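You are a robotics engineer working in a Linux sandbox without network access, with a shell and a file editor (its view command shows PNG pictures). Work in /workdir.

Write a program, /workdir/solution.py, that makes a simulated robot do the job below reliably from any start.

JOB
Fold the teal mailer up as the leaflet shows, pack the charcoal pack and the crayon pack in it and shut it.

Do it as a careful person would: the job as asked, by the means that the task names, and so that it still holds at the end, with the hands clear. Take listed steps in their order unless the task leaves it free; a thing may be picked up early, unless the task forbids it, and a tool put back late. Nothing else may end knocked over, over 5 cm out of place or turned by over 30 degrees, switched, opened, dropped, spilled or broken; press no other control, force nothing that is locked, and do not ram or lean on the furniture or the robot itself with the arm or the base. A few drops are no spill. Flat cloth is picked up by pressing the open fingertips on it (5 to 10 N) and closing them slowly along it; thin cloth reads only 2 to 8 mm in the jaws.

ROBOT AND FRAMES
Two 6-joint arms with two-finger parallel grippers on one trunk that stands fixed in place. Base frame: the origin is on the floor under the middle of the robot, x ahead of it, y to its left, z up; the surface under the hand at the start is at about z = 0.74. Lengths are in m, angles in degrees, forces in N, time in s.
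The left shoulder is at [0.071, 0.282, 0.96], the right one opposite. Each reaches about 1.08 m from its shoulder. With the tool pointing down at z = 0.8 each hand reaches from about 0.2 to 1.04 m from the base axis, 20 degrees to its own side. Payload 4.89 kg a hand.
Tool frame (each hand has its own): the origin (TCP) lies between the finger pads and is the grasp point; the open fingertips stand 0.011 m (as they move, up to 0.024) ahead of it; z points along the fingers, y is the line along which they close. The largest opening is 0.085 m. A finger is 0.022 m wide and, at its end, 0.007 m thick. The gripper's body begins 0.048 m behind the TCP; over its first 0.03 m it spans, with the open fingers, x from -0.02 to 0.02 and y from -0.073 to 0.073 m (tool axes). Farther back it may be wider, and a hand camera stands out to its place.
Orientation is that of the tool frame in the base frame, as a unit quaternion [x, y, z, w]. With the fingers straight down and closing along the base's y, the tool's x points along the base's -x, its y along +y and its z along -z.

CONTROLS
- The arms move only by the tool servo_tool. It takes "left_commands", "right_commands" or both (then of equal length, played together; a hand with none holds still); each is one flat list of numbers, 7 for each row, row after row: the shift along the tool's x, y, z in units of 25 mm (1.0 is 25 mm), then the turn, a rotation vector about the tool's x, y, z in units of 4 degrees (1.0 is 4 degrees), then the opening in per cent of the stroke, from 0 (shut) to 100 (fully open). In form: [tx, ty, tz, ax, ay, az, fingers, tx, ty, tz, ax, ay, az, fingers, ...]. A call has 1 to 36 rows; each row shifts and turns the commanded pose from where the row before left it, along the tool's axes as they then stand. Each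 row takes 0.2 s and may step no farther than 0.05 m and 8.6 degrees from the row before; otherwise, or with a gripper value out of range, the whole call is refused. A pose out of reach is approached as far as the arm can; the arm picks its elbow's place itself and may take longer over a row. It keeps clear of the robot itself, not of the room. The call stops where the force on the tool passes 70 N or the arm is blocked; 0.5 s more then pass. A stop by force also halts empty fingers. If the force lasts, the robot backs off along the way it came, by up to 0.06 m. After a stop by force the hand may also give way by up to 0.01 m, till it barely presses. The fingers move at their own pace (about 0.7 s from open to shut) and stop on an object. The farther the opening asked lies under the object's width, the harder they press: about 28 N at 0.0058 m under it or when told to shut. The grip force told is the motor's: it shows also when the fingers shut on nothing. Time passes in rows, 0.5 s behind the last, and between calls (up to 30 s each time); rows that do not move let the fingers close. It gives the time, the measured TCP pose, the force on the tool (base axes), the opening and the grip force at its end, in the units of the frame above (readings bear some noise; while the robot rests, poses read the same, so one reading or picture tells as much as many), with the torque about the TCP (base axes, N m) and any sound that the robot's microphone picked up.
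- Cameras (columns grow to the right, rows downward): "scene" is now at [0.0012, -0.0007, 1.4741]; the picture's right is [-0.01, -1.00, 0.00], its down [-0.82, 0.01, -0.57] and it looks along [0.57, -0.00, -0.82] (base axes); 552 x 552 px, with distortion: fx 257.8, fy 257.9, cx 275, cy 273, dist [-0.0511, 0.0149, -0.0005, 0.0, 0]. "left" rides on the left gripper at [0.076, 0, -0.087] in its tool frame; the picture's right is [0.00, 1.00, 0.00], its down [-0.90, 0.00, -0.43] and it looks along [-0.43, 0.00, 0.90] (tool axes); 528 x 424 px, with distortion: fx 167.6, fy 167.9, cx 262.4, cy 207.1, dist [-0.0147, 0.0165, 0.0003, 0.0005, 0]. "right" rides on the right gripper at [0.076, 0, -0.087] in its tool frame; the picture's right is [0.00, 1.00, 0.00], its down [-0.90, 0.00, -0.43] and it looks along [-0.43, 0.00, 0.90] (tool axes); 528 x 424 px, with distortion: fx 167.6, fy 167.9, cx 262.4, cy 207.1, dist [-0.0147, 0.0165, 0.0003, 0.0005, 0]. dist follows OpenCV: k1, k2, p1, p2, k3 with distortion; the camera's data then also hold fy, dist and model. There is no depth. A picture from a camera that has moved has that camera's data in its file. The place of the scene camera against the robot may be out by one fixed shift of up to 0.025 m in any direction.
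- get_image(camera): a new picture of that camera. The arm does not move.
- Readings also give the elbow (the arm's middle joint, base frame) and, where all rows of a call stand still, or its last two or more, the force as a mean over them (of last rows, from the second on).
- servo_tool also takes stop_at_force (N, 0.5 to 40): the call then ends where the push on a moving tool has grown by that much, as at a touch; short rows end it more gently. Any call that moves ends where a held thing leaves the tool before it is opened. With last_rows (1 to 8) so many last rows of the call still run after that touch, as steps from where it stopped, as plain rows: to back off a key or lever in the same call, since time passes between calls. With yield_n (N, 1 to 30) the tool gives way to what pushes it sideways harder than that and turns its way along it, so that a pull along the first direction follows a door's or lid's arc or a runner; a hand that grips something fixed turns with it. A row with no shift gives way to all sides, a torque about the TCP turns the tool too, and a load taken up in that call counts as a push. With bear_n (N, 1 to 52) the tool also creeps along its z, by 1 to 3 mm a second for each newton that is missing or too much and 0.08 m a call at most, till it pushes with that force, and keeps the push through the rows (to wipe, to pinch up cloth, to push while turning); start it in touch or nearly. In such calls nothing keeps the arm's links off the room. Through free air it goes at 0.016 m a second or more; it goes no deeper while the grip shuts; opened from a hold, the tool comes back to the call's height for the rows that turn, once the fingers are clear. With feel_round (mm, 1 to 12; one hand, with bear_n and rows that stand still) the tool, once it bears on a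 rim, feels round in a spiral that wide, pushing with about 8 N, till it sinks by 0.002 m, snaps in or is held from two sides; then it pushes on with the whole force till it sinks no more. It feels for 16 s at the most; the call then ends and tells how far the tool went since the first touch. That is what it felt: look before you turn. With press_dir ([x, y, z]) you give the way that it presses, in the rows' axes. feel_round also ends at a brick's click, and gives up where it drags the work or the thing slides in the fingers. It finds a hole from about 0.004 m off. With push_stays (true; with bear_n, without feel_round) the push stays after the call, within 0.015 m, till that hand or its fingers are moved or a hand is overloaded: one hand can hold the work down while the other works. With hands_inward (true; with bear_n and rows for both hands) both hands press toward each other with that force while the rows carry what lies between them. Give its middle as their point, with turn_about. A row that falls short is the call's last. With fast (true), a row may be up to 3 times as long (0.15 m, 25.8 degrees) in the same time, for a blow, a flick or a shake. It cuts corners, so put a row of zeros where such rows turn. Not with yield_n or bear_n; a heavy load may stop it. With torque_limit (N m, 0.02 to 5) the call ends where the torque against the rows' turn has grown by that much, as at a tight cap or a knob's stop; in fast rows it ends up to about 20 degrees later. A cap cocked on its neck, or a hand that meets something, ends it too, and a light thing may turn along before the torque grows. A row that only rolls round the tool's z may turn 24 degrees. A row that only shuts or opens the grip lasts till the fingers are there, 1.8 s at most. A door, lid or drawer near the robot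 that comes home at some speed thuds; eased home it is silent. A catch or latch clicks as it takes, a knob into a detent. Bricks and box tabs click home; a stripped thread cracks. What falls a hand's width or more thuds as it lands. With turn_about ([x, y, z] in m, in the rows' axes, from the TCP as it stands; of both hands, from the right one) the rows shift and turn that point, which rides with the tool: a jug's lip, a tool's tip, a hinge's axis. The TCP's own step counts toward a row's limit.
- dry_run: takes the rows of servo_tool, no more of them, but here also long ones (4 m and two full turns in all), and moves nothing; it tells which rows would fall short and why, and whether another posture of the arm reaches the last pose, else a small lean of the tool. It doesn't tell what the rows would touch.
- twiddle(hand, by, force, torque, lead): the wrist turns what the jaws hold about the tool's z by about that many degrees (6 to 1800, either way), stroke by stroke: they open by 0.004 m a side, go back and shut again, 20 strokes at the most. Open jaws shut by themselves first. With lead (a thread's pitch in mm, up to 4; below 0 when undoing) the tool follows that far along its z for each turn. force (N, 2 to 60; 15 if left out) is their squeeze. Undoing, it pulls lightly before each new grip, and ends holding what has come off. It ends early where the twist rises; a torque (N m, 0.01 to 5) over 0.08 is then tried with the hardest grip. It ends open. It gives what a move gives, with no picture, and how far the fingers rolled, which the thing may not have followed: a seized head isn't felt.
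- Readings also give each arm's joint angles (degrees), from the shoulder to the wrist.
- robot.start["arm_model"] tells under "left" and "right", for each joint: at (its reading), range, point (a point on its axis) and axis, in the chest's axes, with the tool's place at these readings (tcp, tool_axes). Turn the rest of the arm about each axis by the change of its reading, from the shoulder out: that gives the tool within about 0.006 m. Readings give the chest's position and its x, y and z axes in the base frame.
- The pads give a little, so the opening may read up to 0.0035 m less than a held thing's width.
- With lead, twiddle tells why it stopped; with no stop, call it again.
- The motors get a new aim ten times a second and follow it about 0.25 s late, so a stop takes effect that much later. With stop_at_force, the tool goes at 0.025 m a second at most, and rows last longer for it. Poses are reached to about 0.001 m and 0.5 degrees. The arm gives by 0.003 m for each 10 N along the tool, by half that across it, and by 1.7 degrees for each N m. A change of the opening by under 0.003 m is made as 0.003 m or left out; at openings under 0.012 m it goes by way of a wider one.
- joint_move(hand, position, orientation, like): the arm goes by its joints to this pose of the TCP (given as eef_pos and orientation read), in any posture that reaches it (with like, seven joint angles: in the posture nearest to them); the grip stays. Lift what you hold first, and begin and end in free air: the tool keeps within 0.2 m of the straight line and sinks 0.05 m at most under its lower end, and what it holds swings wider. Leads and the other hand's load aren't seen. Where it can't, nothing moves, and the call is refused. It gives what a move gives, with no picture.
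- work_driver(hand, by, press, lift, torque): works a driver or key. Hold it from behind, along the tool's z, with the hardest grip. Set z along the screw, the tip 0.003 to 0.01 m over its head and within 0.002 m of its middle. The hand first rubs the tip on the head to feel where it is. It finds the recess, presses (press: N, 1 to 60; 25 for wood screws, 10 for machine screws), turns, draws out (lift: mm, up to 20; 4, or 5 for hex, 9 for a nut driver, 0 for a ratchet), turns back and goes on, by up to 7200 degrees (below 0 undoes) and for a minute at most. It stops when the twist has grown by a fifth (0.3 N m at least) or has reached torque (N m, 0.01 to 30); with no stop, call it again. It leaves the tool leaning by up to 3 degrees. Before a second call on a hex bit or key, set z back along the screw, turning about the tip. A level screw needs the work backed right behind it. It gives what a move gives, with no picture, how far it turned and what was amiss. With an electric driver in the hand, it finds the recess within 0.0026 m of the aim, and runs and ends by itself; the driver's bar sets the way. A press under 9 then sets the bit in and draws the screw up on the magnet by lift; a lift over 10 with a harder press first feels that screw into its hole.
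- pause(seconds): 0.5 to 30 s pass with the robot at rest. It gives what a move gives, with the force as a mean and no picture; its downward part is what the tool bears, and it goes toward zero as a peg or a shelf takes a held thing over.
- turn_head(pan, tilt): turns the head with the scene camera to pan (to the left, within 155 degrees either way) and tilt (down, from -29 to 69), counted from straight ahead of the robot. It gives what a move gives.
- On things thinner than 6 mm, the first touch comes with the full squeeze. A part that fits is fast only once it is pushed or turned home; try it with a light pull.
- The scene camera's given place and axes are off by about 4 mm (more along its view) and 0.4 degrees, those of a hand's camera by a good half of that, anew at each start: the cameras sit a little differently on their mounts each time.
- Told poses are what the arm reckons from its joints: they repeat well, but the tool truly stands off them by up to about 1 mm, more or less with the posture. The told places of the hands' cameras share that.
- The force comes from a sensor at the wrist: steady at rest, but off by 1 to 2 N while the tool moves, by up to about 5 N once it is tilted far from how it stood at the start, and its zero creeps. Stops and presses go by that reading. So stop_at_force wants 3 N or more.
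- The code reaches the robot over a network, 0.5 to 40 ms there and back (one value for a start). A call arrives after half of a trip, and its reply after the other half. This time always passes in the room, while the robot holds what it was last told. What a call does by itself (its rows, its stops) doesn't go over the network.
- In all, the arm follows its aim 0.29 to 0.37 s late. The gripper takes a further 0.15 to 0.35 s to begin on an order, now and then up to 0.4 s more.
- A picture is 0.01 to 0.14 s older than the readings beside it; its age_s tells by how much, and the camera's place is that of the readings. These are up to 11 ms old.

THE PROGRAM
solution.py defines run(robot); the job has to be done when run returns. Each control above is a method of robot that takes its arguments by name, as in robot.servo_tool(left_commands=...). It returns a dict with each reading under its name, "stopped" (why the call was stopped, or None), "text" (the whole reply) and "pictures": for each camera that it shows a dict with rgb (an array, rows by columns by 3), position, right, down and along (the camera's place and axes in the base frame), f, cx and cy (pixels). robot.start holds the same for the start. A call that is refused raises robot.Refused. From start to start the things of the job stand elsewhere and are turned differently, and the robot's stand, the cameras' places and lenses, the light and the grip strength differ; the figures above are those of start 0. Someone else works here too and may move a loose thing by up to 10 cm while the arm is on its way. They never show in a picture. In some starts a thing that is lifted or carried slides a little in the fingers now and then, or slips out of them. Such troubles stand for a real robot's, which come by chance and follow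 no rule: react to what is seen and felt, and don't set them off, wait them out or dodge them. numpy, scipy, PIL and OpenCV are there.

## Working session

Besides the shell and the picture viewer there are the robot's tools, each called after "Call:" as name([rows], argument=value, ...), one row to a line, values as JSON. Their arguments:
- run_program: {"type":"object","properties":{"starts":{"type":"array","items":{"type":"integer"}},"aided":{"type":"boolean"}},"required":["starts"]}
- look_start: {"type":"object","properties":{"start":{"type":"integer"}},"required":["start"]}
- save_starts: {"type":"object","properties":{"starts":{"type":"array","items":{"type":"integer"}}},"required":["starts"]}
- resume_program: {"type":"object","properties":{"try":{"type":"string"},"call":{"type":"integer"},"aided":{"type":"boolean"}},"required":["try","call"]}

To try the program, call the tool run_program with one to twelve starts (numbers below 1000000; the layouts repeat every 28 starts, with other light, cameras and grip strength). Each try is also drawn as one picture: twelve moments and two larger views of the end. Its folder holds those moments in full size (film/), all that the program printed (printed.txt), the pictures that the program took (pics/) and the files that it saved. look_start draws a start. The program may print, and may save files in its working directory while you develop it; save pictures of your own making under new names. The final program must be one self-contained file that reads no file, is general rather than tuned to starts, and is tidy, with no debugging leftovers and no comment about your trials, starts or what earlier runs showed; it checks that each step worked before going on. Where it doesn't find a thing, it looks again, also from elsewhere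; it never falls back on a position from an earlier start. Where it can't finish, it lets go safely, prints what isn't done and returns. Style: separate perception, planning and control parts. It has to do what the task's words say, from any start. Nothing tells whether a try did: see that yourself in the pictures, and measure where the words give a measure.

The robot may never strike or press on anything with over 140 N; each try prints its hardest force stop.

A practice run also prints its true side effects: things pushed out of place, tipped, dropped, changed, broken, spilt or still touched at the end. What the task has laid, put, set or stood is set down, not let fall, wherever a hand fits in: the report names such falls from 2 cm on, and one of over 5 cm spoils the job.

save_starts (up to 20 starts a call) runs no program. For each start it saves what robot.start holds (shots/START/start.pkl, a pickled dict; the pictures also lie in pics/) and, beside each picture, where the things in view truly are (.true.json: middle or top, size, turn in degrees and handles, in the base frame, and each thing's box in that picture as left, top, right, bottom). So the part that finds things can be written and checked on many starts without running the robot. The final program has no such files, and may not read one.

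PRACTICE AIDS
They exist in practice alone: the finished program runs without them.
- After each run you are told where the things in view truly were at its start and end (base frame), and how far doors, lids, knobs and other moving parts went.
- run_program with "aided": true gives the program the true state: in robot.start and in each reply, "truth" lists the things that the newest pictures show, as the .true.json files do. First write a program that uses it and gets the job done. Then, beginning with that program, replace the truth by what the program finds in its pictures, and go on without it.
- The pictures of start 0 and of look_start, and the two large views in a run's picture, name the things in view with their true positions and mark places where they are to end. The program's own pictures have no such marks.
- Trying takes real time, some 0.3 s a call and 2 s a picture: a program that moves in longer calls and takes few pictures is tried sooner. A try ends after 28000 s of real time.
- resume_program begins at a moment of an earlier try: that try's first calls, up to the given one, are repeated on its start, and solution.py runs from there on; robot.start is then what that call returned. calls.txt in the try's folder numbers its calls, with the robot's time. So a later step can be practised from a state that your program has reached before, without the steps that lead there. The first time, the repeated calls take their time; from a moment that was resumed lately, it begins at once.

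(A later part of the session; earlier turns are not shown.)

```bash
mkdir -p /workdir/src; cd /workdir
cat > src/ctl.py <<'EOF'
# ---------------------------------------------------------------- geometry

HANDS = ('left', 'right')
SIDE = {'left': -1, 'right': 1}


def turn(axis, degrees):
    return Rot.from_euler(axis, degrees, degrees=True)


def vec(*values):
    return np.array(values, float)


def sind(degrees):
    return np.sin(np.radians(degrees))


def cosd(degrees):
    return np.cos(np.radians(degrees))


def wrap(degrees):
    return (degrees + 180) % 360 - 180


class Frame:
    """A level frame on the table: origin (mm, base frame) and yaw (degrees)."""

    def __init__(self, origin, yaw):
        self.origin, self.yaw = np.array(origin, float), float(yaw)
        self.rot = turn('z', self.yaw)

    def out(self, points):
        return self.rot.apply(points) + self.origin

    def into(self, points):
        return self.rot.inv().apply(np.asarray(points, float) - self.origin)


def stance(spin=0.0, lean_x=0.0, lean_y=0.0):
    """Fingers down, jaws along X and camera toward -Y; then spun, and the wrist leant toward +X and +Y."""
    return turn('x', -lean_y) * turn('y', lean_x) * turn('z', 90 + spin) * Rot.from_quat([0, 1, 0, 0])


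def tip_reach(opening):
    """How far the fingertips stand ahead of the TCP at this opening (mm)."""
    return np.sqrt(57.5 ** 2 - (opening / 2 - 5.7) ** 2) - 33.1


class Pose:
    """A hand's pose in the base frame: the point midway between the fingertips, the rotation, the opening."""

    def __init__(self, tip, rot, opening):
        self.tip, self.rot, self.opening = np.array(tip, float), rot, float(opening)

    @property
    def tcp(self):
        return self.tip - self.rot.apply([0, 0, tip_reach(self.opening)])

    def shifted(self, by):
        return Pose(self.tip + by, self.rot, self.opening)

    def toward(self, other, part):
        swing = Rot.from_rotvec((self.rot.inv() * other.rot).as_rotvec() * part)
        return Pose(self.tip + (other.tip - self.tip) * part, self.rot * swing,
                    self.opening + (other.opening - self.opening) * part)


def place(frame, point, rot, opening=0.0, on_tip=(0, 0, 0)):
    """The pose that puts the spot on_tip (tool axes, from between the fingertips) at a point of the frame."""
    return Pose(frame.out(np.asarray(point, float) - rot.apply(on_tip)), frame.rot * rot, opening)


# ----------------------------------------------------------------- control

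class Unfinished(Exception):
    """A step of the job could not be done."""


class Arms:
    """Moves the two hands along paths of poses and keeps track of what they were last told."""

    def __init__(self, robot):
        self.robot = robot
        self.state = robot.start
        self.opening = {h: min(85.0, 1000 * robot.start[h + '_width']) for h in HANDS}
        self.aim = {h: self.pose(h) for h in HANDS}
        self.heard = ''

    def pose(self, hand):
        rot = Rot.from_quat(self.state[hand + '_orientation'])
        reach = rot.apply([0, 0, tip_reach(self.opening[hand])])
        return Pose(1000 * np.array(self.state[hand + '_eef_pos']) + reach, rot, self.opening[hand])

    def force(self, hand):
        return np.array(self.state[hand + '_contact_force'])

    def width(self, hand):
        return 1000 * self.state[hand + '_width']

    def _steps(self, paths, speed, spin):
        """Cuts the hands' paths into equally many steps, one for each row."""
        steps = {h: [self.aim[h]] for h in paths}
        for i in range(max(len(path) for path in paths.values())):
            legs = {h: (steps[h][-1], path[min(i, len(path) - 1)]) for h, path in paths.items()}
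            count = 1
            for a, b in legs.values():
                angle = np.degrees((a.rot.inv() * b.rot).magnitude())
                length = max(np.linalg.norm(b.tip - a.tip), np.linalg.norm(b.tcp - a.tcp))
                count = max(count, int(np.ceil(max(length / speed, angle / spin) - 1e-6)))
            for h, (a, b) in legs.items():
                steps[h] += [a.toward(b, (k + 1) / count) for k in range(count)]
        return steps

    @staticmethod
    def _rows(steps):
        rows = []
        for a, b in zip(steps, steps[1:]):
            rows += list(a.rot.inv().apply(b.tcp - a.tcp) / 25)
            rows += list((a.rot.inv() * b.rot).as_rotvec(degrees=True) / 4)
            rows.append(np.clip(b.opening / 0.85, 0, 100))
        return [float(value) for value in rows]

    def move(self, left=None, right=None, speed=40.0, spin=8.0, **options):
        """Runs one or both hands through their poses at up to speed mm and spin degrees a row.

        Returns why the robot stopped short, or None."""
        paths = {h: p if isinstance(p, list) else [p] for h, p in zip(HANDS, (left, right)) if p is not None}
        steps = self._steps(paths, speed, spin)
        count = len(next(iter(steps.values()))) - 1
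        done, stopped = 0, None
        while done < count and not stopped:
            chunk = {h: [self.aim[h]] + steps[h][done + 1:done + 37] for h in paths}
            self.state = self.robot.servo_tool(**{h + '_commands': self._rows(chunk[h]) for h in paths}, **options)
            self.heard += ' '.join(line for line in self.state['text'].split('\n') if 'sound' in line)
            stopped = self.state['stopped']
            ran = len(next(iter(chunk.values()))) - 1
            if stopped:
                row = re.search(r'row (\d+)', stopped)
                ran = min(ran, int(row.group(1))) if row else ran
            for h in paths:
                self.opening[h] = chunk[h][ran].opening
            for h in HANDS:
                exact = h in paths and not stopped and 'bear_n' not in options
                self.aim[h] = chunk[h][-1] if exact else self.pose(h)
            done += ran
            if stopped and 'left the tool' in stopped and 'stop_at_force' not in options:
                stopped = None
                done -= 1
        return stopped

    def go(self, hand, path, **options):
        return self.move(**{hand: path}, **options)

    def bear(self, hand, path, newtons, direction, **options):
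        """Runs the path while the hand pushes along a direction of the base frame."""
        along = self.aim[hand].rot.inv().apply(direction / np.linalg.norm(direction))
        return self.go(hand, path, bear_n=newtons, press_dir=[float(v) for v in along], **options)
EOF
cat > src/head.py <<'EOF'
import re

import cv2
import numpy as np
from scipy.spatial.transform import Rotation as Rot

EOF
cat > src/dev.py <<'EOF'
import time, pickle
np.set_printoptions(precision=1,suppress=True,linewidth=200)
class Truth:
    def __init__(s,arms): s.a=arms; s.f=None
    def things(s): return {t['name'].replace('teal mailer ',''):t for t in s.a.state.get('truth',[])}
    def box(s):
        T=s.things(); m=T['teal mailer']; c=np.array(m['centre'])*1000; yaw=m['yaw']
        # the parts' pivots give a finer yaw
        P=[];Q=[]
        for n,q in (('left outer wall',(-103.3,0)),('right outer wall',(103.3,0)),('front wall',(0,-54)),('back wall',(0,54))):
            if n in T: P.append(np.array(T[n]['pivot'][:2])*1000); Q.append(q)
        P.append(c[:2]);Q.append((0,0)); P=np.array(P);Q=np.array(Q,float)
        if len(P)>=4:
            p=(P-P.mean(0))@[1,1j]; q=(Q-Q.mean(0))@[1,1j]; y=np.degrees(np.angle((p*q.conj()).sum())); yaw=float(np.clip(yaw+wrap(y-yaw),yaw-.5,yaw+.5))
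        o=P.mean(0)-turn('z',yaw).apply([*Q.mean(0),0])[:2]
        s.f=Frame([o[0],o[1],740],yaw); return s.f
    def log(s,tag,h=None):
        T=s.things(); ab=lambda n:''.join(w[0] for w in n.split()).upper()
        o=' '.join(f"{ab(n)}={t['now']:.0f}" for n,t in sorted(T.items()) if 'now' in t and abs(t['now'])>1.5)
        m=T['teal mailer']; f=s.f
        o+=f" |{f.into(np.array(m['centre'])*1000)[:2]} {wrap(m['yaw']-f.yaw):.1f}"+(f" tilt{m['tilt']}" if m['tilt'] else '')
        hs=''.join(f" {k[0].upper()}{f.into(s.a.pose(k).tip)}{f.rot.inv().apply(s.a.force(k))}" for k in ([h] if h in HANDS else HANDS if h else []))
        print(f"{s.a.state['clock']:.0f}s {tag}{hs} {o} {(s.a.state['stopped'] or '')[:70]} {s.a.heard}"); s.a.heard=''
    def missing(s):
        print('listed:',sorted(''.join(w[0] for w in n.split()).upper() for n,t in s.things().items() if 'now' in t))
EOF
cat > exp.py <<'EOF'
def hold(a,hand,f,point,rot,n=30):
    p=place(f,point,rot)
    a.go(hand,[p.shifted([0,0,25]),p.shifted([0,0,4])],speed=30)
    a.bear(hand,[a.aim[hand]]*3,n,vec(0,0,-1),push_stays=True)
def run(robot):
    a=Arms(robot); T=Truth(a); f=T.box(); T.missing()
    goal=Frame([391+82,0,740],-90)
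    for k in range(2):
        f=T.box()
        pts={h:(SIDE[h]*100,20,0) for h in HANDS}
        def at(fr,z): return {h:place(fr,vec(*pts[h])+[0,0,z+1.8],stance(0,SIDE[h]*15)) for h in HANDS}
        A=at(f,20);B=at(f,0.5);C=at(goal,0.5);D=at(goal,25)
        a.move(**A); 
        a.move(**{h:[B[h],B[h],B[h],C[h],C[h],C[h]] for h in HANDS},speed=12); T.log('dragged','both')
        a.move(**D); T.log('up'); print(goal.into(T.box().origin),T.f.yaw)
    f=T.box()
    # front wall
    a.go('right',place(f,(70,-135,30),stance(0,0,-45)))
    hold(a,'left',f,(-45,22,6),stance(0,-20,8)); T.log('hold','left')
    def wall(d,r=48):
        R=stance(0,0,np.interp(d,[60,130],[-45,0]))
        return place(f,(70,-54-r*cosd(d)-1.5*sind(d),1.5+r*sind(d)-1.5*cosd(d)),R,0,(-11,0,0))
    R=stance(0,0,-45); e=lambda y,z:place(f,(70,y,z),R,0,(-11,0,0))
    a.go('right',[e(-125,-22),e(-100,-22)],speed=20); T.log('under','right')
    a.go('right',[e(-100,0)]+[wall(d) for d in (45,60,75,90,105,120,135,137,137)],speed=10); T.log('135','right')
    a.go('right',[wall(d) for d in (120,100,80,60)]+[wall(60,90)],speed=20); T.log('rel','right')
    # back, friction
    f=T.box()
    a.go('left',a.aim['left'].shifted([0,0,20])); T.log('left up','left')
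    a.go('right',[place(f,(110,-60,130),stance(0,10)),place(f,(60,240,60),stance()),place(f,(60,295,10),stance())]); 
    hold(a,'left',f,(-45,0,6),stance(0,-20,0)); T.log('hold','left')
    e=lambda y,z:place(f,(60,y,z),stance(),0,(11,0,0))
    a.go('right',[e(283,0.8),e(278,0.8)],speed=5); T.log('edge','right')
    dirn=f.rot.apply([0,-1,0])
    a.bear('right',[a.aim['right']]*4,5,dirn); T.log('bear','right')
    D=[0,1,3,6,10,15,20,28,36]
    for d0,d1 in zip(D,D[1:]):
        p=a.aim['right']
        a.bear('right',[p.shifted(f.rot.apply([0,223*(cosd(d)-cosd(d0)),223*(sind(d)-sind(d0))])) for d in np.linspace(d0,d1,5)[1:]],5,dirn); T.log(d1,'right')
    a.go('right',a.aim['right'].shifted(f.rot.apply([0,50,0]))); T.log('rel','right')
EOF
cat > mk.sh <<'EOF'
cd /workdir; cat src/head.py src/ctl.py src/dev.py exp.py > solution.py; python3 -m py_compile solution.py
EOF
sh mk.sh
```

```text
(no output)
```

Call:
run_program(starts=[0], aided=true)

```text
start 0: the program ran to its end; ended at 51 s after 27 calls; force stops 0; side effects: home box is still touched; picture: runs/015_start0/film.png
truly, at the start (base frame, m): teal mailer middle [0.58, -0.016, 0.741], turned -84.0 degrees; charcoal pack middle [0.652, 0.329, 0.748], turned 64.0 degrees; teal mailer inside top [0.584, -0.016, 0.743], turned -84.0 degrees; crayon pack middle [0.484, -0.329, 0.748], turned 147.0 degrees; teal mailer right inner wall middle [0.602, -0.219, 0.741], turned to 0.0 degrees (shut 90.0, open 0.0); teal mailer right wall top middle [0.598, -0.185, 0.741], turned to 0.0 degrees (shut 90.0, open 0.0); teal mailer right front ear middle [0.51, -0.148, 0.741], turned to -0.0 degrees (shut 90.0, open 0.0); teal mailer right outer wall middle [0.595, -0.15, 0.741],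 turned to -0.0 degrees (shut 90.0, open 0.0); teal mailer left inner wall middle [0.559, 0.187, 0.741], turned to 0.0 degrees (shut 90.0, open 0.0); teal mailer left lid wing middle [0.737, 0.116, 0.741], turned to 0.0 degrees (shut 90.0, open 0.0); teal mailer left back ear middle [0.651, 0.116, 0.741], turned to 0.0 degrees (shut 90.0, open 0.0); teal mailer left wall top middle [0.563, 0.153, 0.741], turned to 0.0 degrees (shut 90.0, open 0.0); teal mailer right back ear middle [0.677, -0.13, 0.741], turned to 0.0 degrees (shut 90.0, open 0.0); teal mailer left outer wall middle [0.566, 0.118, 0.741], turned to -0.0 degrees (shut 90.0, open 0.0); teal mailer front wall middle [0.496, -0.025, 0.741], turned to 0.0 degrees (shut 90.0, open 0.0); teal mailer right lid wing middle [0.761, -0.113, 0.741], turned to 0.0 degrees (shut 90.0, open 0.0)
truly, at the end (base frame, m): teal mailer middle [0.49, 0.0, 0.741], turned -87.0 degrees; charcoal pack middle [0.652, 0.329, 0.748], turned 64.0 degrees; teal mailer inside top [0.494, 0.0, 0.743], turned -87.0 degrees; crayon pack middle [0.484, -0.329, 0.748], turned 147.0 degrees; teal mailer left outer wall middle [0.483, 0.135, 0.742], turned to 0.0 degrees (shut 90.0, open 0.0); teal mailer front wall middle [0.405, -0.004, 0.742], turned to 0.0 degrees (shut 90.0, open 0.0); teal mailer back wall middle [0.575, 0.004, 0.742], turned to 0.4 degrees (shut 90.0, open 0.0); teal mailer left front ear middle [0.4, 0.119, 0.742], turned to 0.0 degrees (shut 90.0, open 0.0); teal mailer left back ear middle [0.568, 0.128, 0.742], turned to 0.1 degrees (shut 90.0, open 0.0); teal mailer left wall top middle [0.481, 0.17, 0.742], turned to 0.0 degrees (shut 90.0, open 0.0); teal mailer left inner wall middle [0.48, 0.204,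 0.742], turned to 0.0 degrees (shut 90.0, open 0.0); teal mailer tuck flap middle [0.739, 0.012, 0.742], turned to 0.9 degrees (shut 90.0, open 0.0); teal mailer lid middle [0.659, 0.008, 0.742], turned to -0.7 degrees (shut 90.0, open 0.0); teal mailer left lid wing middle [0.653, 0.123, 0.742], turned to 1.0 degrees (shut 90.0, open 0.0); teal mailer right outer wall middle [0.496, -0.135, 0.741], turned to 0.0 degrees (shut 90.0, open 0.0); teal mailer right front ear middle [0.412, -0.128, 0.742], turned to 0.0 degrees (shut 90.0, open 0.0)
truly, parts that move: teal mailer right inner wall turns from 90 (shut) to 0 (open) degrees: 0 at the start, 0 to 0 on the way, 0 at the end; teal mailer right wall top turns from 90 (shut) to 0 (open) degrees: 0 at the start, 0 to 0 on the way, 0 at the end; teal mailer right front ear turns from 90 (shut) to 0 (open) degrees: -0 at the start, -0 to -0 on the way, 0 at the end; teal mailer right outer wall turns from 90 (shut) to 0 (open) degrees: -0 at the start, -0 to -0 on the way, 0 at the end; teal mailer left inner wall turns from 90 (shut) to 0 (open) degrees: 0 at the start, 0 to 0 on the way, 0 at the end; teal mailer left lid wing turns from 90 (shut) to 0 (open) degrees: 0 at the start, 0 to 1 on the way, 1 at the end; teal mailer left back ear turns from 90 (shut) to 0 (open) degrees: 0 at the start, 0 to 0.1 on the way, 0.1 at the end; teal mailer left wall top turns from 90 (shut) to 0 (open) degrees: 0 at the start, 0 to 0 on the way, 0 at the end
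listed: ['FW', 'LBE', 'LIW', 'LLW', 'LOW', 'LWT', 'RBE', 'RFE', 'RIW', 'RLW', 'ROW', 'RWT']
7s dragged L[-125.1  -74.9    3.2][-1.4  2.2  5.4] R[ 74.5 -96.4   3.2][-0.4 -0.2  4.7]  |[-21.9 -65.5] -1.9  
8s up  |[-21.9 -65.5] -1.9  
[ 0.8 39.6  0. ] -86.3608393792316
11s dragged L[-102.2  -13.2    3.4][-1.4  1.3  3.7] R[ 97.6 -25.8   3.2][0.4 0.5 3.7]  |[ -2.3 -23.5] -0.6  
12s up  |[ -2.3 -23.5] -0.6  
[ 0.  15.8  0. ] -86.91690497322625
17s hold L[-44.9  22.3   4.1][-3.8 -8.6 28.2]  |[0.  0.2] -0.1  
18s under R[  70.1 -133.1  -13.2][ 1.5 -1.4  2.7]  |[0.  0.2] -0.1  
24s 135 R[ 70.2 -56.2  51.4][0.  0.1 0.3]  |[0.  0.2] -0.1  
27s rel R[  70.2 -133.2   87.2][ 1.2 -1.4  2.4]  |[0.  0.2] -0.1  
28s left up L[-45.2  21.6  11.8][-1.2  0.1  0. ]  |[-0.  -0.2] -0.1  
35s hold L[-44.3   0.2   2.8][-3.7 -6.1 26.8]  |[-0.  -0.2] -0.1  
36s edge R[ 60.2 289.7   1.2][-0.7  3.4  0.1]  |[-0.  -0.2] -0.1  
38s bear R[ 60.2 289.7   1.7][0.  3.9 0.2]  |[-0.  -0.2] -0.1  
40s 1 R[ 60.2 289.9   5.6][0.2 4.1 0.4]  |[0.  0.8] -0.1  
41s 3 R[ 60.4 289.6  12.6][-0.3  4.4  0.2] BW=2 L=2 |[0.  0.8] -0.1  
42s 6 R[ 60.2 288.4  24. ][ 0.1  3.3 -0.3] BW=4 L=3 |[0.  0.8] -0.1  
44s 10 R[ 60.5 286.2  39.2][0.1 4.2 0.2] BW=6 L=6 TF=2 |[0.  0.8] -0.1  
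46s 15 R[ 59.9 281.9  58.4][0.2 0.2 0. ]  |[0.  0.8] -0.1  
47s 20 R[ 59.6 271.2  77.2][0.3 0.2 0. ]  |[0.  0.8] -0.1  
48s 28 R[ 59.6 253.2 104.9][ 0.1 -0.   0.1]  |[0.  0.8] -0.1  
50s 36 R[ 59.5 231.8 131.4][0.1 0.2 0.1]  |[0.  0.8] -0.1  
51s rel R[ 59.7 281.3 131.8][-0.2 -0.5  0.2]  |[0.  0.8] -0.1
```

```bash
cd /workdir; cat > exp.py <<'EOF'
def run(robot):
    a=Arms(robot); T=Truth(a); f=T.box()
    def drag(dy,dyaw,lean,spin,op,n,speed,half=100):
        f=T.box(); goal=Frame(f.out([0,dy,0]),f.yaw+dyaw)
        def at(fr,z): return {h:place(fr,(SIDE[h]*half,20,z+7*sind(lean)),stance(spin*SIDE[h],SIDE[h]*lean),op) for h in HANDS}
        a.move(**at(f,20)); a.move(**at(f,4.5))
        k=max(2,int(max(abs(dy),abs(dyaw)*1.75)/speed))
        fr=[Frame(f.out([0,dy*i/k,0]),f.yaw+dyaw*i/k) for i in range(k+1)]
        fr=[fr[0]]*4+fr+[fr[-1]]
        a.move(**{h:[at(x,4.5)[h] for x in fr] for h in HANDS},bear_n=n); T.log(f'drag {dy} {dyaw} lean{lean} op{op} {n}N v{speed}','both')
        a.move(**at(goal,30))
    drag(-40,0,0,0,0,10,8)
    drag(40,0,0,0,0,20,8)
    drag(0,-20,0,0,0,10,6)
    drag(0,20,0,0,0,10,2)
    drag(0,-20,0,0,40,10,6,130)
    a.go('left',a.aim['left'].shifted([0,150,100]))
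    for lean in (15,25,35,45):
      for spin in (0,90,-90):
        p=Pose([345,-70,715],turn('z',-90)*stance(spin,0,-lean),0)
        st=a._steps({'right':[p.shifted([0,0,100]),p]},1000,1000)
        r=robot.dry_run(right_commands=a._rows(st['right'])); print(lean,spin,r['text'][:300])
    print(r.keys())
EOF
sh mk.sh
```

```text
(no output)
```

Call:
run_program(starts=[0], aided=true)

```text
start 0: the program ran to its end; ended at 34 s after 33 calls; force stops 0; side effects: none; picture: runs/016_start0/film.png
truly, at the start (base frame, m): teal mailer middle [0.58, -0.016, 0.741], turned -84.0 degrees; charcoal pack middle [0.652, 0.329, 0.748], turned 64.0 degrees; teal mailer inside top [0.584, -0.016, 0.743], turned -84.0 degrees; crayon pack middle [0.484, -0.329, 0.748], turned 147.0 degrees; teal mailer right inner wall middle [0.602, -0.219, 0.741], turned to 0.0 degrees (shut 90.0, open 0.0); teal mailer right wall top middle [0.598, -0.185, 0.741], turned to 0.0 degrees (shut 90.0, open 0.0); teal mailer right front ear middle [0.51, -0.148, 0.741], turned to -0.0 degrees (shut 90.0, open 0.0); teal mailer right outer wall middle [0.595, -0.15, 0.741], turned to -0.0 degrees (shut 90.0, open 0.0); teal mailer left inner wall middle [0.559, 0.187, 0.741], turned to 0.0 degrees (shut 90.0, open 0.0); teal mailer left lid wing middle [0.737, 0.116, 0.741], turned to 0.0 degrees (shut 90.0, open 0.0); teal mailer left back ear middle [0.651, 0.116, 0.741], turned to 0.0 degrees (shut 90.0, open 0.0); teal mailer left wall top middle [0.563, 0.153, 0.741], turned to 0.0 degrees (shut 90.0, open 0.0); teal mailer right back ear middle [0.677, -0.13, 0.741], turned to 0.0 degrees (shut 90.0, open 0.0); teal mailer left outer wall middle [0.566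, 0.118, 0.741], turned to -0.0 degrees (shut 90.0, open 0.0); teal mailer front wall middle [0.496, -0.025, 0.741], turned to 0.0 degrees (shut 90.0, open 0.0); teal mailer right lid wing middle [0.761, -0.113, 0.741], turned to 0.0 degrees (shut 90.0, open 0.0)
truly, at the end (base frame, m): teal mailer middle [0.586, -0.013, 0.742], turned -100.0 degrees; charcoal pack middle [0.652, 0.329, 0.748], turned 64.0 degrees; teal mailer inside top [0.59, -0.014, 0.743], turned -100.0 degrees; crayon pack middle [0.484, -0.329, 0.748], turned 147.0 degrees; teal mailer right outer wall middle [0.563, -0.146, 0.741], turned to -0.0 degrees (shut 90.0, open 0.0); teal mailer right wall top middle [0.557, -0.18, 0.742], turned to 0.4 degrees (shut 90.0, open 0.0); teal mailer right inner wall middle [0.551, -0.214, 0.742], turned to 0.0 degrees (shut 90.0, open 0.0); teal mailer right back ear middle [0.647, -0.149, 0.742], turned to 0.1 degrees (shut 90.0, open 0.0); teal mailer right front ear middle [0.482, -0.12, 0.742], turned to 0.1 degrees (shut 90.0, open 0.0); teal mailer back wall middle [0.67, -0.028, 0.742], turned to 0.0 degrees (shut 90.0, open 0.0); teal mailer left inner wall middle [0.62, 0.188, 0.742], turned to 0.0 degrees (shut 90.0, open 0.0); teal mailer front wall middle [0.502, 0.002, 0.742], turned to 0.1 degrees (shut 90.0, open 0.0); teal mailer right lid wing middle [0.733, -0.155, 0.742], turned to 0.0 degrees (shut 90.0, open 0.0); teal mailer left wall top middle [0.615, 0.154, 0.742], turned to 0.4 degrees (shut 90.0, open 0.0); teal mailer left outer wall middle [0.609, 0.12, 0.741], turned to -0.0 degrees (shut 90.0, open 0.0); teal mailer lid middle [0.753, -0.042, 0.742], turned to -0.0 degrees (shut 90.0, open 0.0)
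truly, parts that move: teal mailer right inner wall turns from 90 (shut) to 0 (open) degrees: 0 at the start, 0 to 0 on the way, 0 at the end; teal mailer right wall top turns from 90 (shut) to 0 (open) degrees: 0 at the start, 0 to 0.4 on the way, 0.4 at the end; teal mailer right front ear turns from 90 (shut) to 0 (open) degrees: -0 at the start, -0 to 0.1 on the way, 0.1 at the end; teal mailer right outer wall turns from 90 (shut) to 0 (open) degrees: -0 at the start, -0 to 0.1 on the way, -0 at the end; teal mailer left inner wall turns from 90 (shut) to 0 (open) degrees: 0 at the start, 0 to 0 on the way, 0 at the end; teal mailer left lid wing turns from 90 (shut) to 0 (open) degrees: 0 at the start, 0 to 0.1 on the way, 0.1 at the end; teal mailer left back ear turns from 90 (shut) to 0 (open) degrees: 0 at the start, 0 to 0.1 on the way, 0.1 at the end; teal mailer left wall top turns from 90 (shut) to 0 (open) degrees: 0 at the start, 0 to 0.4 on the way, 0.4 at the end
6s drag -40 0 lean0 op0 10N v8 L[-99.8 -18.2   2.6][-2.   3.5  9.2] R[100.1 -17.8   2.2][0.9 4.5 9.2]  |[ -0.  -28.6] 0.1  
12s drag 40 0 lean0 op0 20N v8 L[-99.7  56.5   2.6][-1.6 -7.6 20.6] R[99.6 55.6  1.9][ 1.4 -8.6 20.1]  |[ 0.5 36.5] 0.2  
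18s drag 0 -20 lean0 op0 10N v6 L[-88.6  53.7   2.6][-2.5 -4.5 11.4] R[100.7 -10.6   2.3][ 0.7  4.2 10.2]  |[-0.9 -0.5] -17.9  
26s drag 0 20 lean0 op0 10N v2 L[-100.6  -13.1    2.7][0.1 4.5 9.7] R[89.1 49.1  2.2][ 0.7 -4.3 10.6]  |[ 0.3 -1.4] 18.0  
32s drag 0 -20 lean0 op40 10N v6 L[-116.7   60.5    2.7][-3.  -3.6  8.7] R[129.6 -22.5   2.2][ 1.5  3.8 10.1]  |[-0.9  1.1] -16.1  
15 0 every row is in reach
15 90 every row is in reach
15 -90 every row is in reach
25 0 every row is in reach
25 90 every row is in reach
25 -90 every row is in reach
35 0 every row is in reach
35 90 every row is in reach
35 -90 every row is in reach
45 0 right hand would fall short: row 2 (row 2: the arm would meet the robot's body; short by 0.003 m and 0.0 degrees; no clear posture reaches the last pose from here; it does with the tool turned by [-11.0, 0.0, -11.0] degrees about the base axes)
45 90 right hand would fall short: row 2 (row 2: the arm would meet the robot's body; short by 0.003 m and 0.0 degrees; no clear posture reaches the last pose from here; it does with the tool turned by [-11.0, 0.0, -11.0] degrees about the base axes)
45 -90 right hand would fall short: row 2 (row 2: the arm would meet the robot's body; short by 0.003 m and 0.0 degrees; no clear posture reaches the last pose from here; it does with the tool turned by [0.0, 15.0, 0.0] degrees about the base axes)
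dict_keys(['stopped', 'text', 'right hand would fall short', 'truth', 'pictures'])
```

```bash
cd /workdir; python3 - <<'EOF'
s=open('src/ctl.py').read()
s=s.replace("""            self.heard += ' '.join(line for line in self.state['text'].split('\\n') if 'sound' in line)
""","""            self.heard += ' '.join(line for line in self.state['text'].split('\\n') if not re.match('clock|left_|right_|chest|head|stopped|.*joints allow', line))
""")
open('src/ctl.py','w').write(s)
EOF
cat > steps.py <<'EOF'
def hold(a,hand,f,point,rot,n=30):
    p=place(f,point,rot)
    a.go(hand,[p.shifted([0,0,25]),p.shifted([0,0,1.5])],speed=30)
    a.bear(hand,[a.aim[hand]]*3,n,vec(0,0,-1),push_stays=True)
def unhold(a,hand,up=25):
    a.go(hand,[a.aim[hand].shifted([0,0,up+9])]); a.aim[hand]=a.pose(hand)
def position(a,T):
    goal=Frame([391+82,0,740],-90)
    for k in range(2):
        f=T.box()
        def at(fr,z): return {h:place(fr,(SIDE[h]*100,20,z),stance()) for h in HANDS}
        a.move(**{h:[at(f,25)[h],at(f,3.5)[h]] for h in HANDS})
        n=int(np.linalg.norm(goal.origin-f.origin)/8)+2
        fr=[Frame(f.origin+(goal.origin-f.origin)*i/n,f.yaw+(goal.yaw-f.yaw)*i/n) for i in range(n+1)]
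        fr=[fr[0]]*4+fr+[fr[-1]]
        a.move(**{h:[at(x,3.5)[h] for x in fr] for h in HANDS},bear_n=12)
        a.move(**at(goal,30)); print(goal.into(T.box().origin),T.f.yaw)
def front(a,T):
    f=T.box(); X=70
    R=stance(0,0,-25); e=lambda y,z:place(f,(X,y,z),R,0,(-11,0,0))
    a.go('right',e(-135,30))
    hold(a,'left',f,(-45,22,5.5),stance(0,-20,8)); T.log('hold','left')
    def wall(d,r=50):
        R=stance(0,0,np.interp(d,[80,130],[-25,0]))
        return place(f,(X,-54-r*cosd(d)-1.5*sind(d),1.5+r*sind(d)-1.5*cosd(d)),R,0,(-11,0,0))
    def ramp(d,back): return e(-54-63*cosd(d)+back*sind(25),63*sind(d)-back*cosd(25))
    a.go('right',[e(-130,-35),ramp(0,40)],speed=25); T.log('under','right')
    a.go('right',[ramp(0,30),ramp(15,25),ramp(30,20),ramp(45,15)],speed=8); T.log('45','right')
    a.go('right',[wall(d) for d in (62,75,90,105,120,135,137,137)],speed=10); T.log('135','right')
    a.go('right',[wall(d) for d in (120,100,80,65)]+[wall(65,100)],speed=20); T.log('rel','right')
def back_lift(a,T):
    f=T.box()
    unhold(a,'left'); T.log('left up','left')
    a.go('right',[place(f,(110,-60,130),stance(0,10)),place(f,(60,240,60),stance()),place(f,(60,295,10),stance())])
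    hold(a,'left',f,(-45,0,5.5),stance(0,-20,0)); T.log('hold','left')
    e=lambda y,z:place(f,(60,y,z),stance(),0,(11,0,0))
    a.go('right',[e(283,0.8),e(279,0.8)],speed=5); T.log('edge','right')
    dirn=f.rot.apply([0,-1,0]); p=a.aim['right']
    D=[0,0,0,0,0,.3,.8,1.5,2.5,4,6,8,10,12,14,16,18,20,22,24,26,28,30,32,34,36]
    a.bear('right',[p.shifted(f.rot.apply([0,223*(cosd(d)-1),223*sind(d)])) for d in D],5,dirn); T.log('lift','right')
    a.go('right',a.aim['right'].shifted(f.rot.apply([0,60,0]))); T.log('rel','right')
EOF
cat > exp.py <<'EOF'
def run(robot):
    a=Arms(robot); T=Truth(a)
    position(a,T); front(a,T); back_lift(a,T)
EOF
echo 'cd /workdir; cat src/head.py src/ctl.py src/dev.py steps.py exp.py > solution.py; python3 -m py_compile solution.py' > mk.sh; sh mk.sh
```

```text
(no output)
```

Call:
run_program(starts=[0], aided=true)

```text
start 0: the program ran to its end; ended at 44 s after 20 calls; force stops 0; side effects: home box is still touched; picture: runs/017_start0/film.png
truly, at the start (base frame, m): teal mailer middle [0.58, -0.016, 0.741], turned -84.0 degrees; charcoal pack middle [0.652, 0.329, 0.748], turned 64.0 degrees; teal mailer inside top [0.584, -0.016, 0.743], turned -84.0 degrees; crayon pack middle [0.484, -0.329, 0.748], turned 147.0 degrees; teal mailer right inner wall middle [0.602, -0.219, 0.741], turned to 0.0 degrees (shut 90.0, open 0.0); teal mailer right wall top middle [0.598, -0.185, 0.741], turned to 0.0 degrees (shut 90.0, open 0.0); teal mailer right front ear middle [0.51, -0.148, 0.741], turned to -0.0 degrees (shut 90.0, open 0.0); teal mailer right outer wall middle [0.595, -0.15, 0.741], turned to -0.0 degrees (shut 90.0, open 0.0); teal mailer left inner wall middle [0.559, 0.187, 0.741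], turned to 0.0 degrees (shut 90.0, open 0.0); teal mailer left lid wing middle [0.737, 0.116, 0.741], turned to 0.0 degrees (shut 90.0, open 0.0); teal mailer left back ear middle [0.651, 0.116, 0.741], turned to 0.0 degrees (shut 90.0, open 0.0); teal mailer left wall top middle [0.563, 0.153, 0.741], turned to 0.0 degrees (shut 90.0, open 0.0); teal mailer right back ear middle [0.677, -0.13, 0.741], turned to 0.0 degrees (shut 90.0, open 0.0); teal mailer left outer wall middle [0.566, 0.118, 0.741], turned to -0.0 degrees (shut 90.0, open 0.0); teal mailer front wall middle [0.496, -0.025, 0.741], turned to 0.0 degrees (shut 90.0, open 0.0); teal mailer right lid wing middle [0.761, -0.113, 0.741], turned to 0.0 degrees (shut 90.0, open 0.0)
truly, at the end (base frame, m): teal mailer middle [0.479, -0.002, 0.741], turned -87.0 degrees; charcoal pack middle [0.652, 0.329, 0.748], turned 64.0 degrees; teal mailer inside top [0.483, -0.002, 0.743], turned -87.0 degrees; crayon pack middle [0.484, -0.329, 0.748], turned 147.0 degrees; teal mailer left outer wall middle [0.472, 0.133, 0.742], turned to 0.5 degrees (shut 90.0, open 0.0); teal mailer front wall middle [0.411, -0.006, 0.769], turned to 63.6 degrees (shut 90.0, open 0.0); teal mailer left front ear middle [0.406, 0.118, 0.768], turned to 0.0 degrees (shut 90.0, open 0.0); teal mailer back wall middle [0.565, 0.002, 0.742], turned to 0.3 degrees (shut 90.0, open 0.0); teal mailer left back ear middle [0.557, 0.126, 0.742], turned to 0.1 degrees (shut 90.0, open 0.0); teal mailer left wall top middle [0.47, 0.167, 0.742], turned to -0.0 degrees (shut 90.0, open 0.0); teal mailer left inner wall middle [0.469, 0.202, 0.742], turned to -0.0 degrees (shut 90.0, open 0.0); teal mailer tuck flap middle [0.728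, 0.01, 0.742], turned to 1.1 degrees (shut 90.0, open 0.0); teal mailer lid middle [0.648, 0.006, 0.742], turned to -0.5 degrees (shut 90.0, open 0.0); teal mailer left lid wing middle [0.643, 0.121, 0.742], turned to 0.1 degrees (shut 90.0, open 0.0); teal mailer right front ear middle [0.418, -0.129, 0.768], turned to 0.0 degrees (shut 90.0, open 0.0); teal mailer right outer wall middle [0.486, -0.137, 0.742], turned to 0.3 degrees (shut 90.0, open 0.0)
truly, parts that move: teal mailer right inner wall turns from 90 (shut) to 0 (open) degrees: 0 at the start, 0 to 0 on the way, 0 at the end; teal mailer right wall top turns from 90 (shut) to 0 (open) degrees: 0 at the start, 0 to 0 on the way, 0 at the end; teal mailer right front ear turns from 90 (shut) to 0 (open) degrees: -0 at the start, -0 to -0 on the way, 0 at the end; teal mailer right outer wall turns from 90 (shut) to 0 (open) degrees: -0 at the start, -0 to 0.4 on the way, 0.3 at the end; teal mailer left inner wall turns from 90 (shut) to 0 (open) degrees: 0 at the start, 0 to 0 on the way, -0 at the end; teal mailer left lid wing turns from 90 (shut) to 0 (open) degrees: 0 at the start, 0 to 0.1 on the way, 0.1 at the end; teal mailer left back ear turns from 90 (shut) to 0 (open) degrees: 0 at the start, 0 to 0.1 on the way, 0.1 at the end; teal mailer left wall top turns from 90 (shut) to 0 (open) degrees: 0 at the start, 0 to 0 on the way, -0 at the end
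[0.2 8.8 0. ] -90.21747579836654
[0.  0.2 0. ] -89.78169559442318
18s hold L[-45.2  22.6   4.1][-3.7 -6.9 26.4]  |[-0.  -0.2] -0.2  
19s under R[  69.5 -111.   -40.7][ 0.3 -1.7  0.5]  |[-0.  -0.2] -0.2  
22s 45 R[  70.4 -103.5   24.9][ 0.4 -3.6 -2.1] BW=2 FW=32 |[2.  4.8] 2.8 tilt2  
26s 135 R[ 68.5 -30.2  38. ][-0.6 -2.1  4.5] FW=126 |[2.  5.8] 2.8  
28s rel R[  69.8 -107.    86.6][ 0.7 -0.4  1. ] FW=64 |[2.  5.8] 2.8  
29s left up L[-46.2  19.2  25.5][-1.4  0.2  0.1] FW=64 |[0. 0.] 0.1  
35s hold L[-45.1  -0.3   3.2][-3.8 -6.3 27.8] FW=64 |[0. 0.] 0.1  
36s edge R[ 60.1 290.3   1.1][-0.2  0.1  0.2] FW=64 |[0. 0.] 0.1  
42s lift R[ 59.8 235.5 132.1][-0.1  0.4  0.1] FW=64 |[0. 0.] 0.1  
44s rel R[ 59.  295.4 132. ][ 0.1 -0.2  0. ] FW=64 |[0. 0.] 0.1
```

```bash
cd /workdir; cat > exp.py <<'EOF'
def run(robot):
    a=Arms(robot); T=Truth(a); f=T.box()
    for rotate in (0,1):
        f=T.box()
        R=stance(0)
        e=lambda x,z,l=0:place(f,(x,0,z),stance(0,-l),0,(0,7,0))
        a.go('right',[e(250,130),e(250,10),e(240,0.6)]); 
        a.go('right',[e(228,0.6)],speed=2,stop_at_force=4); T.log('edge','right')
        x0=f.into(a.pose('right').tip)[0]-7
        r=x0-103.3-1.2
        a.go('right',[e(103.3+r,0.6)]*2); T.log('push','right')
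        for d in (2,4,7,10,13,16,20,25):
            a.go('right',e(103.3+r*cosd(d)-(0.01*d*d if 0 else 0),0.6+r*sind(d),1.3*d*rotate),speed=2); T.log(d,'right')
        a.go('right',a.aim['right'].shifted(f.rot.apply([40,0,0]))); T.log('rel','right')
EOF
sh mk.sh
```

```text
(no output)
```

Call:
resume_program(try="017_start0", call=20, aided=true)

```text
start 0: the program ran to its end; ended at 81 s after 24 calls; force stops 0; side effects: home box is still touched; picture: runs/018_start0/film.png
truly, at the start (base frame, m): teal mailer middle [0.58, -0.016, 0.741], turned -84.0 degrees; charcoal pack middle [0.652, 0.329, 0.748], turned 64.0 degrees; teal mailer inside top [0.584, -0.016, 0.743], turned -84.0 degrees; crayon pack middle [0.484, -0.329, 0.748], turned 147.0 degrees; teal mailer right inner wall middle [0.602, -0.219, 0.741], turned to 0.0 degrees (shut 90.0, open 0.0); teal mailer right wall top middle [0.598, -0.185, 0.741], turned to 0.0 degrees (shut 90.0, open 0.0); teal mailer right front ear middle [0.51, -0.148, 0.741], turned to -0.0 degrees (shut 90.0, open 0.0); teal mailer right outer wall middle [0.595, -0.15, 0.741], turned to -0.0 degrees (shut 90.0, open 0.0); teal mailer left inner wall middle [0.559, 0.187, 0.741], turned to 0.0 degrees (shut 90.0, open 0.0); teal mailer left lid wing middle [0.737, 0.116, 0.741], turned to 0.0 degrees (shut 90.0, open 0.0); teal mailer left back ear middle [0.651, 0.116, 0.741], turned to 0.0 degrees (shut 90.0, open 0.0); teal mailer left wall top middle [0.563, 0.153, 0.741], turned to 0.0 degrees (shut 90.0, open 0.0); teal mailer right back ear middle [0.677, -0.13, 0.741], turned to 0.0 degrees (shut 90.0, open 0.0); teal mailer left outer wall middle [0.566, 0.118, 0.741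], turned to -0.0 degrees (shut 90.0, open 0.0); teal mailer front wall middle [0.496, -0.025, 0.741], turned to 0.0 degrees (shut 90.0, open 0.0); teal mailer right lid wing middle [0.761, -0.113, 0.741], turned to 0.0 degrees (shut 90.0, open 0.0)
truly, at the end (base frame, m): teal mailer middle [0.48, -0.002, 0.741], turned -87.0 degrees; charcoal pack middle [0.652, 0.329, 0.748], turned 64.0 degrees; teal mailer inside top [0.484, -0.002, 0.743], turned -87.0 degrees; crayon pack middle [0.484, -0.329, 0.748], turned 147.0 degrees; teal mailer left outer wall middle [0.473, 0.133, 0.742], turned to 0.5 degrees (shut 90.0, open 0.0); teal mailer front wall middle [0.412, -0.006, 0.769], turned to 63.6 degrees (shut 90.0, open 0.0); teal mailer right inner wall middle [0.489, -0.206, 0.743], turned to 0.9 degrees (shut 90.0, open 0.0); teal mailer left front ear middle [0.406, 0.118, 0.768], turned to 0.0 degrees (shut 90.0, open 0.0); teal mailer back wall middle [0.565, 0.002, 0.742], turned to 0.3 degrees (shut 90.0, open 0.0); teal mailer left back ear middle [0.558, 0.125, 0.742], turned to 0.1 degrees (shut 90.0, open 0.0); teal mailer right wall top middle [0.488, -0.172, 0.742], turned to 0.8 degrees (shut 90.0, open 0.0); teal mailer left wall top middle [0.472, 0.167, 0.742], turned to -0.0 degrees (shut 90.0, open 0.0); teal mailer right outer wall middle [0.486, -0.137, 0.742], turned to 0.2 degrees (shut 90.0, open 0.0); teal mailer left inner wall middle [0.47, 0.202, 0.742], turned to -0.0 degrees (shut 90.0, open 0.0); teal mailer right front ear middle [0.418, -0.129, 0.768], turned to 0.0 degrees (shut 90.0, open 0.0); teal mailer right back ear middle [0.57, -0.122, 0.742], turned to 0.3 degrees (shut 90.0, open 0.0)
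truly, parts that move: teal mailer right inner wall turns from 90 (shut) to 0 (open) degrees: 0 at the start, 0 to 4.4 on the way, 0.9 at the end; teal mailer right wall top turns from 90 (shut) to 0 (open) degrees: 0 at the start, -0.1 to 4.8 on the way, 0.8 at the end; teal mailer right front ear turns from 90 (shut) to 0 (open) degrees: -0 at the start, -0 to -0 on the way, 0 at the end; teal mailer right outer wall turns from 90 (shut) to 0 (open) degrees: -0 at the start, -0 to 2.4 on the way, 0.2 at the end; teal mailer left inner wall turns from 90 (shut) to 0 (open) degrees: 0 at the start, 0 to 0 on the way, -0 at the end; teal mailer left lid wing turns from 90 (shut) to 0 (open) degrees: 0 at the start, 0 to 0.1 on the way, 0.1 at the end; teal mailer left back ear turns from 90 (shut) to 0 (open) degrees: 0 at the start, 0 to 0.1 on the way, 0.1 at the end; teal mailer left wall top turns from 90 (shut) to 0 (open) degrees: 0 at the start, 0 to 0 on the way, -0 at the end
49s edge R[240.2   0.    1. ][1.9 1.  0.6] FW=64 |[-0.2  0. ] 0.2 stopped in row 6 (right hand): the force on the tool changed by as muc 
50s push R[239.8  -0.1  -0.1][ 3.6 -1.4  0.6] FW=64 |[-0.2  0. ] 0.2  
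51s 2 R[239.6   0.3   4. ][ 3.6 -0.2  0.2] FW=64 |[-0.2  0. ] 0.2  
52s 4 R[239.2   0.4   8.4][ 3.6 -0.8  0.1] FW=64 RIW=2 ROW=2 RWT=2 |[-0.2  0. ] 0.2  
54s 7 R[238.4   0.1  15.4][ 3.   0.2 -0.2] FW=64 RIW=4 ROW=2 RWT=5 |[-0.2  0. ] 0.2  
56s 10 R[236.8   0.6  23.2][-0.4 -0.3  0. ] FW=64 |[-0.2  0. ] 0.2  
57s 13 R[236.    0.7  29.6][-0.1 -0.4 -0.3] FW=64 |[-0.2  0. ] 0.2  
58s 16 R[234.    0.4  36.3][-0.4  0.   0. ] FW=64 |[-0.2  0. ] 0.2  
60s 20 R[230.8   0.2  44.1][-0.1  0.1 -0.1] FW=64 |[-0.2  0. ] 0.2  
62s 25 R[226.7   0.3  54.8][-0.3 -0.1  0.2] FW=64 |[-0.2  0. ] 0.2  
63s rel R[265.9   0.4  54.7][-0.5  0.2  0.3] FW=64 |[-0.2  0. ] 0.2  
67s edge R[240.1   0.4   0.4][1.9 1.5 0. ] FW=64 |[-0.2  0. ] 0.2 stopped in row 6 (right hand): the force on the tool changed by as muc 
68s push R[239.9   0.3   0.7][3.4 1.4 0.1] FW=64 |[-0.2  0. ] 0.2  
69s 2 R[239.9  -0.    5.3][ 2.8  1.6 -0.2] FW=64 |[-0.2  0. ] 0.2  
70s 4 R[239.4  -0.1  10. ][3.9 1.4 0.1] FW=64 RIW=2 ROW=2 RWT=2 |[-0.2  0. ] 0.2  
72s 7 R[237.2   0.6  17.1][ 0.2  0.3 -0.1] FW=64 |[-0.2  1. ] 0.2  
73s 10 R[236.6   0.7  24.6][ 0.3 -0.  -0.2] FW=64 |[-0.2  1. ] 0.2  
75s 13 R[234.8   0.2  31.4][ 0.8  0.6 -0.9] FW=64 |[-0.2  1. ] 0.2  
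76s 16 R[233.1   0.4  38.4][ 1.3  1.  -1.5] FW=64 |[-0.2  1. ] 0.2  
78s 20 R[229.5   0.4  47.8][ 1.6  0.5 -1.6] FW=64 |[-0.2  1. ] 0.2  
80s 25 R[225.3   0.3  58.4][ 1.5  0.4 -1.9] FW=64 |[-0.2  1. ] 0.2  
81s rel R[264.7  -0.1  59. ][ 1.4  1.2 -1.8] FW=64 |[-0.2  1. ] 0.2
```

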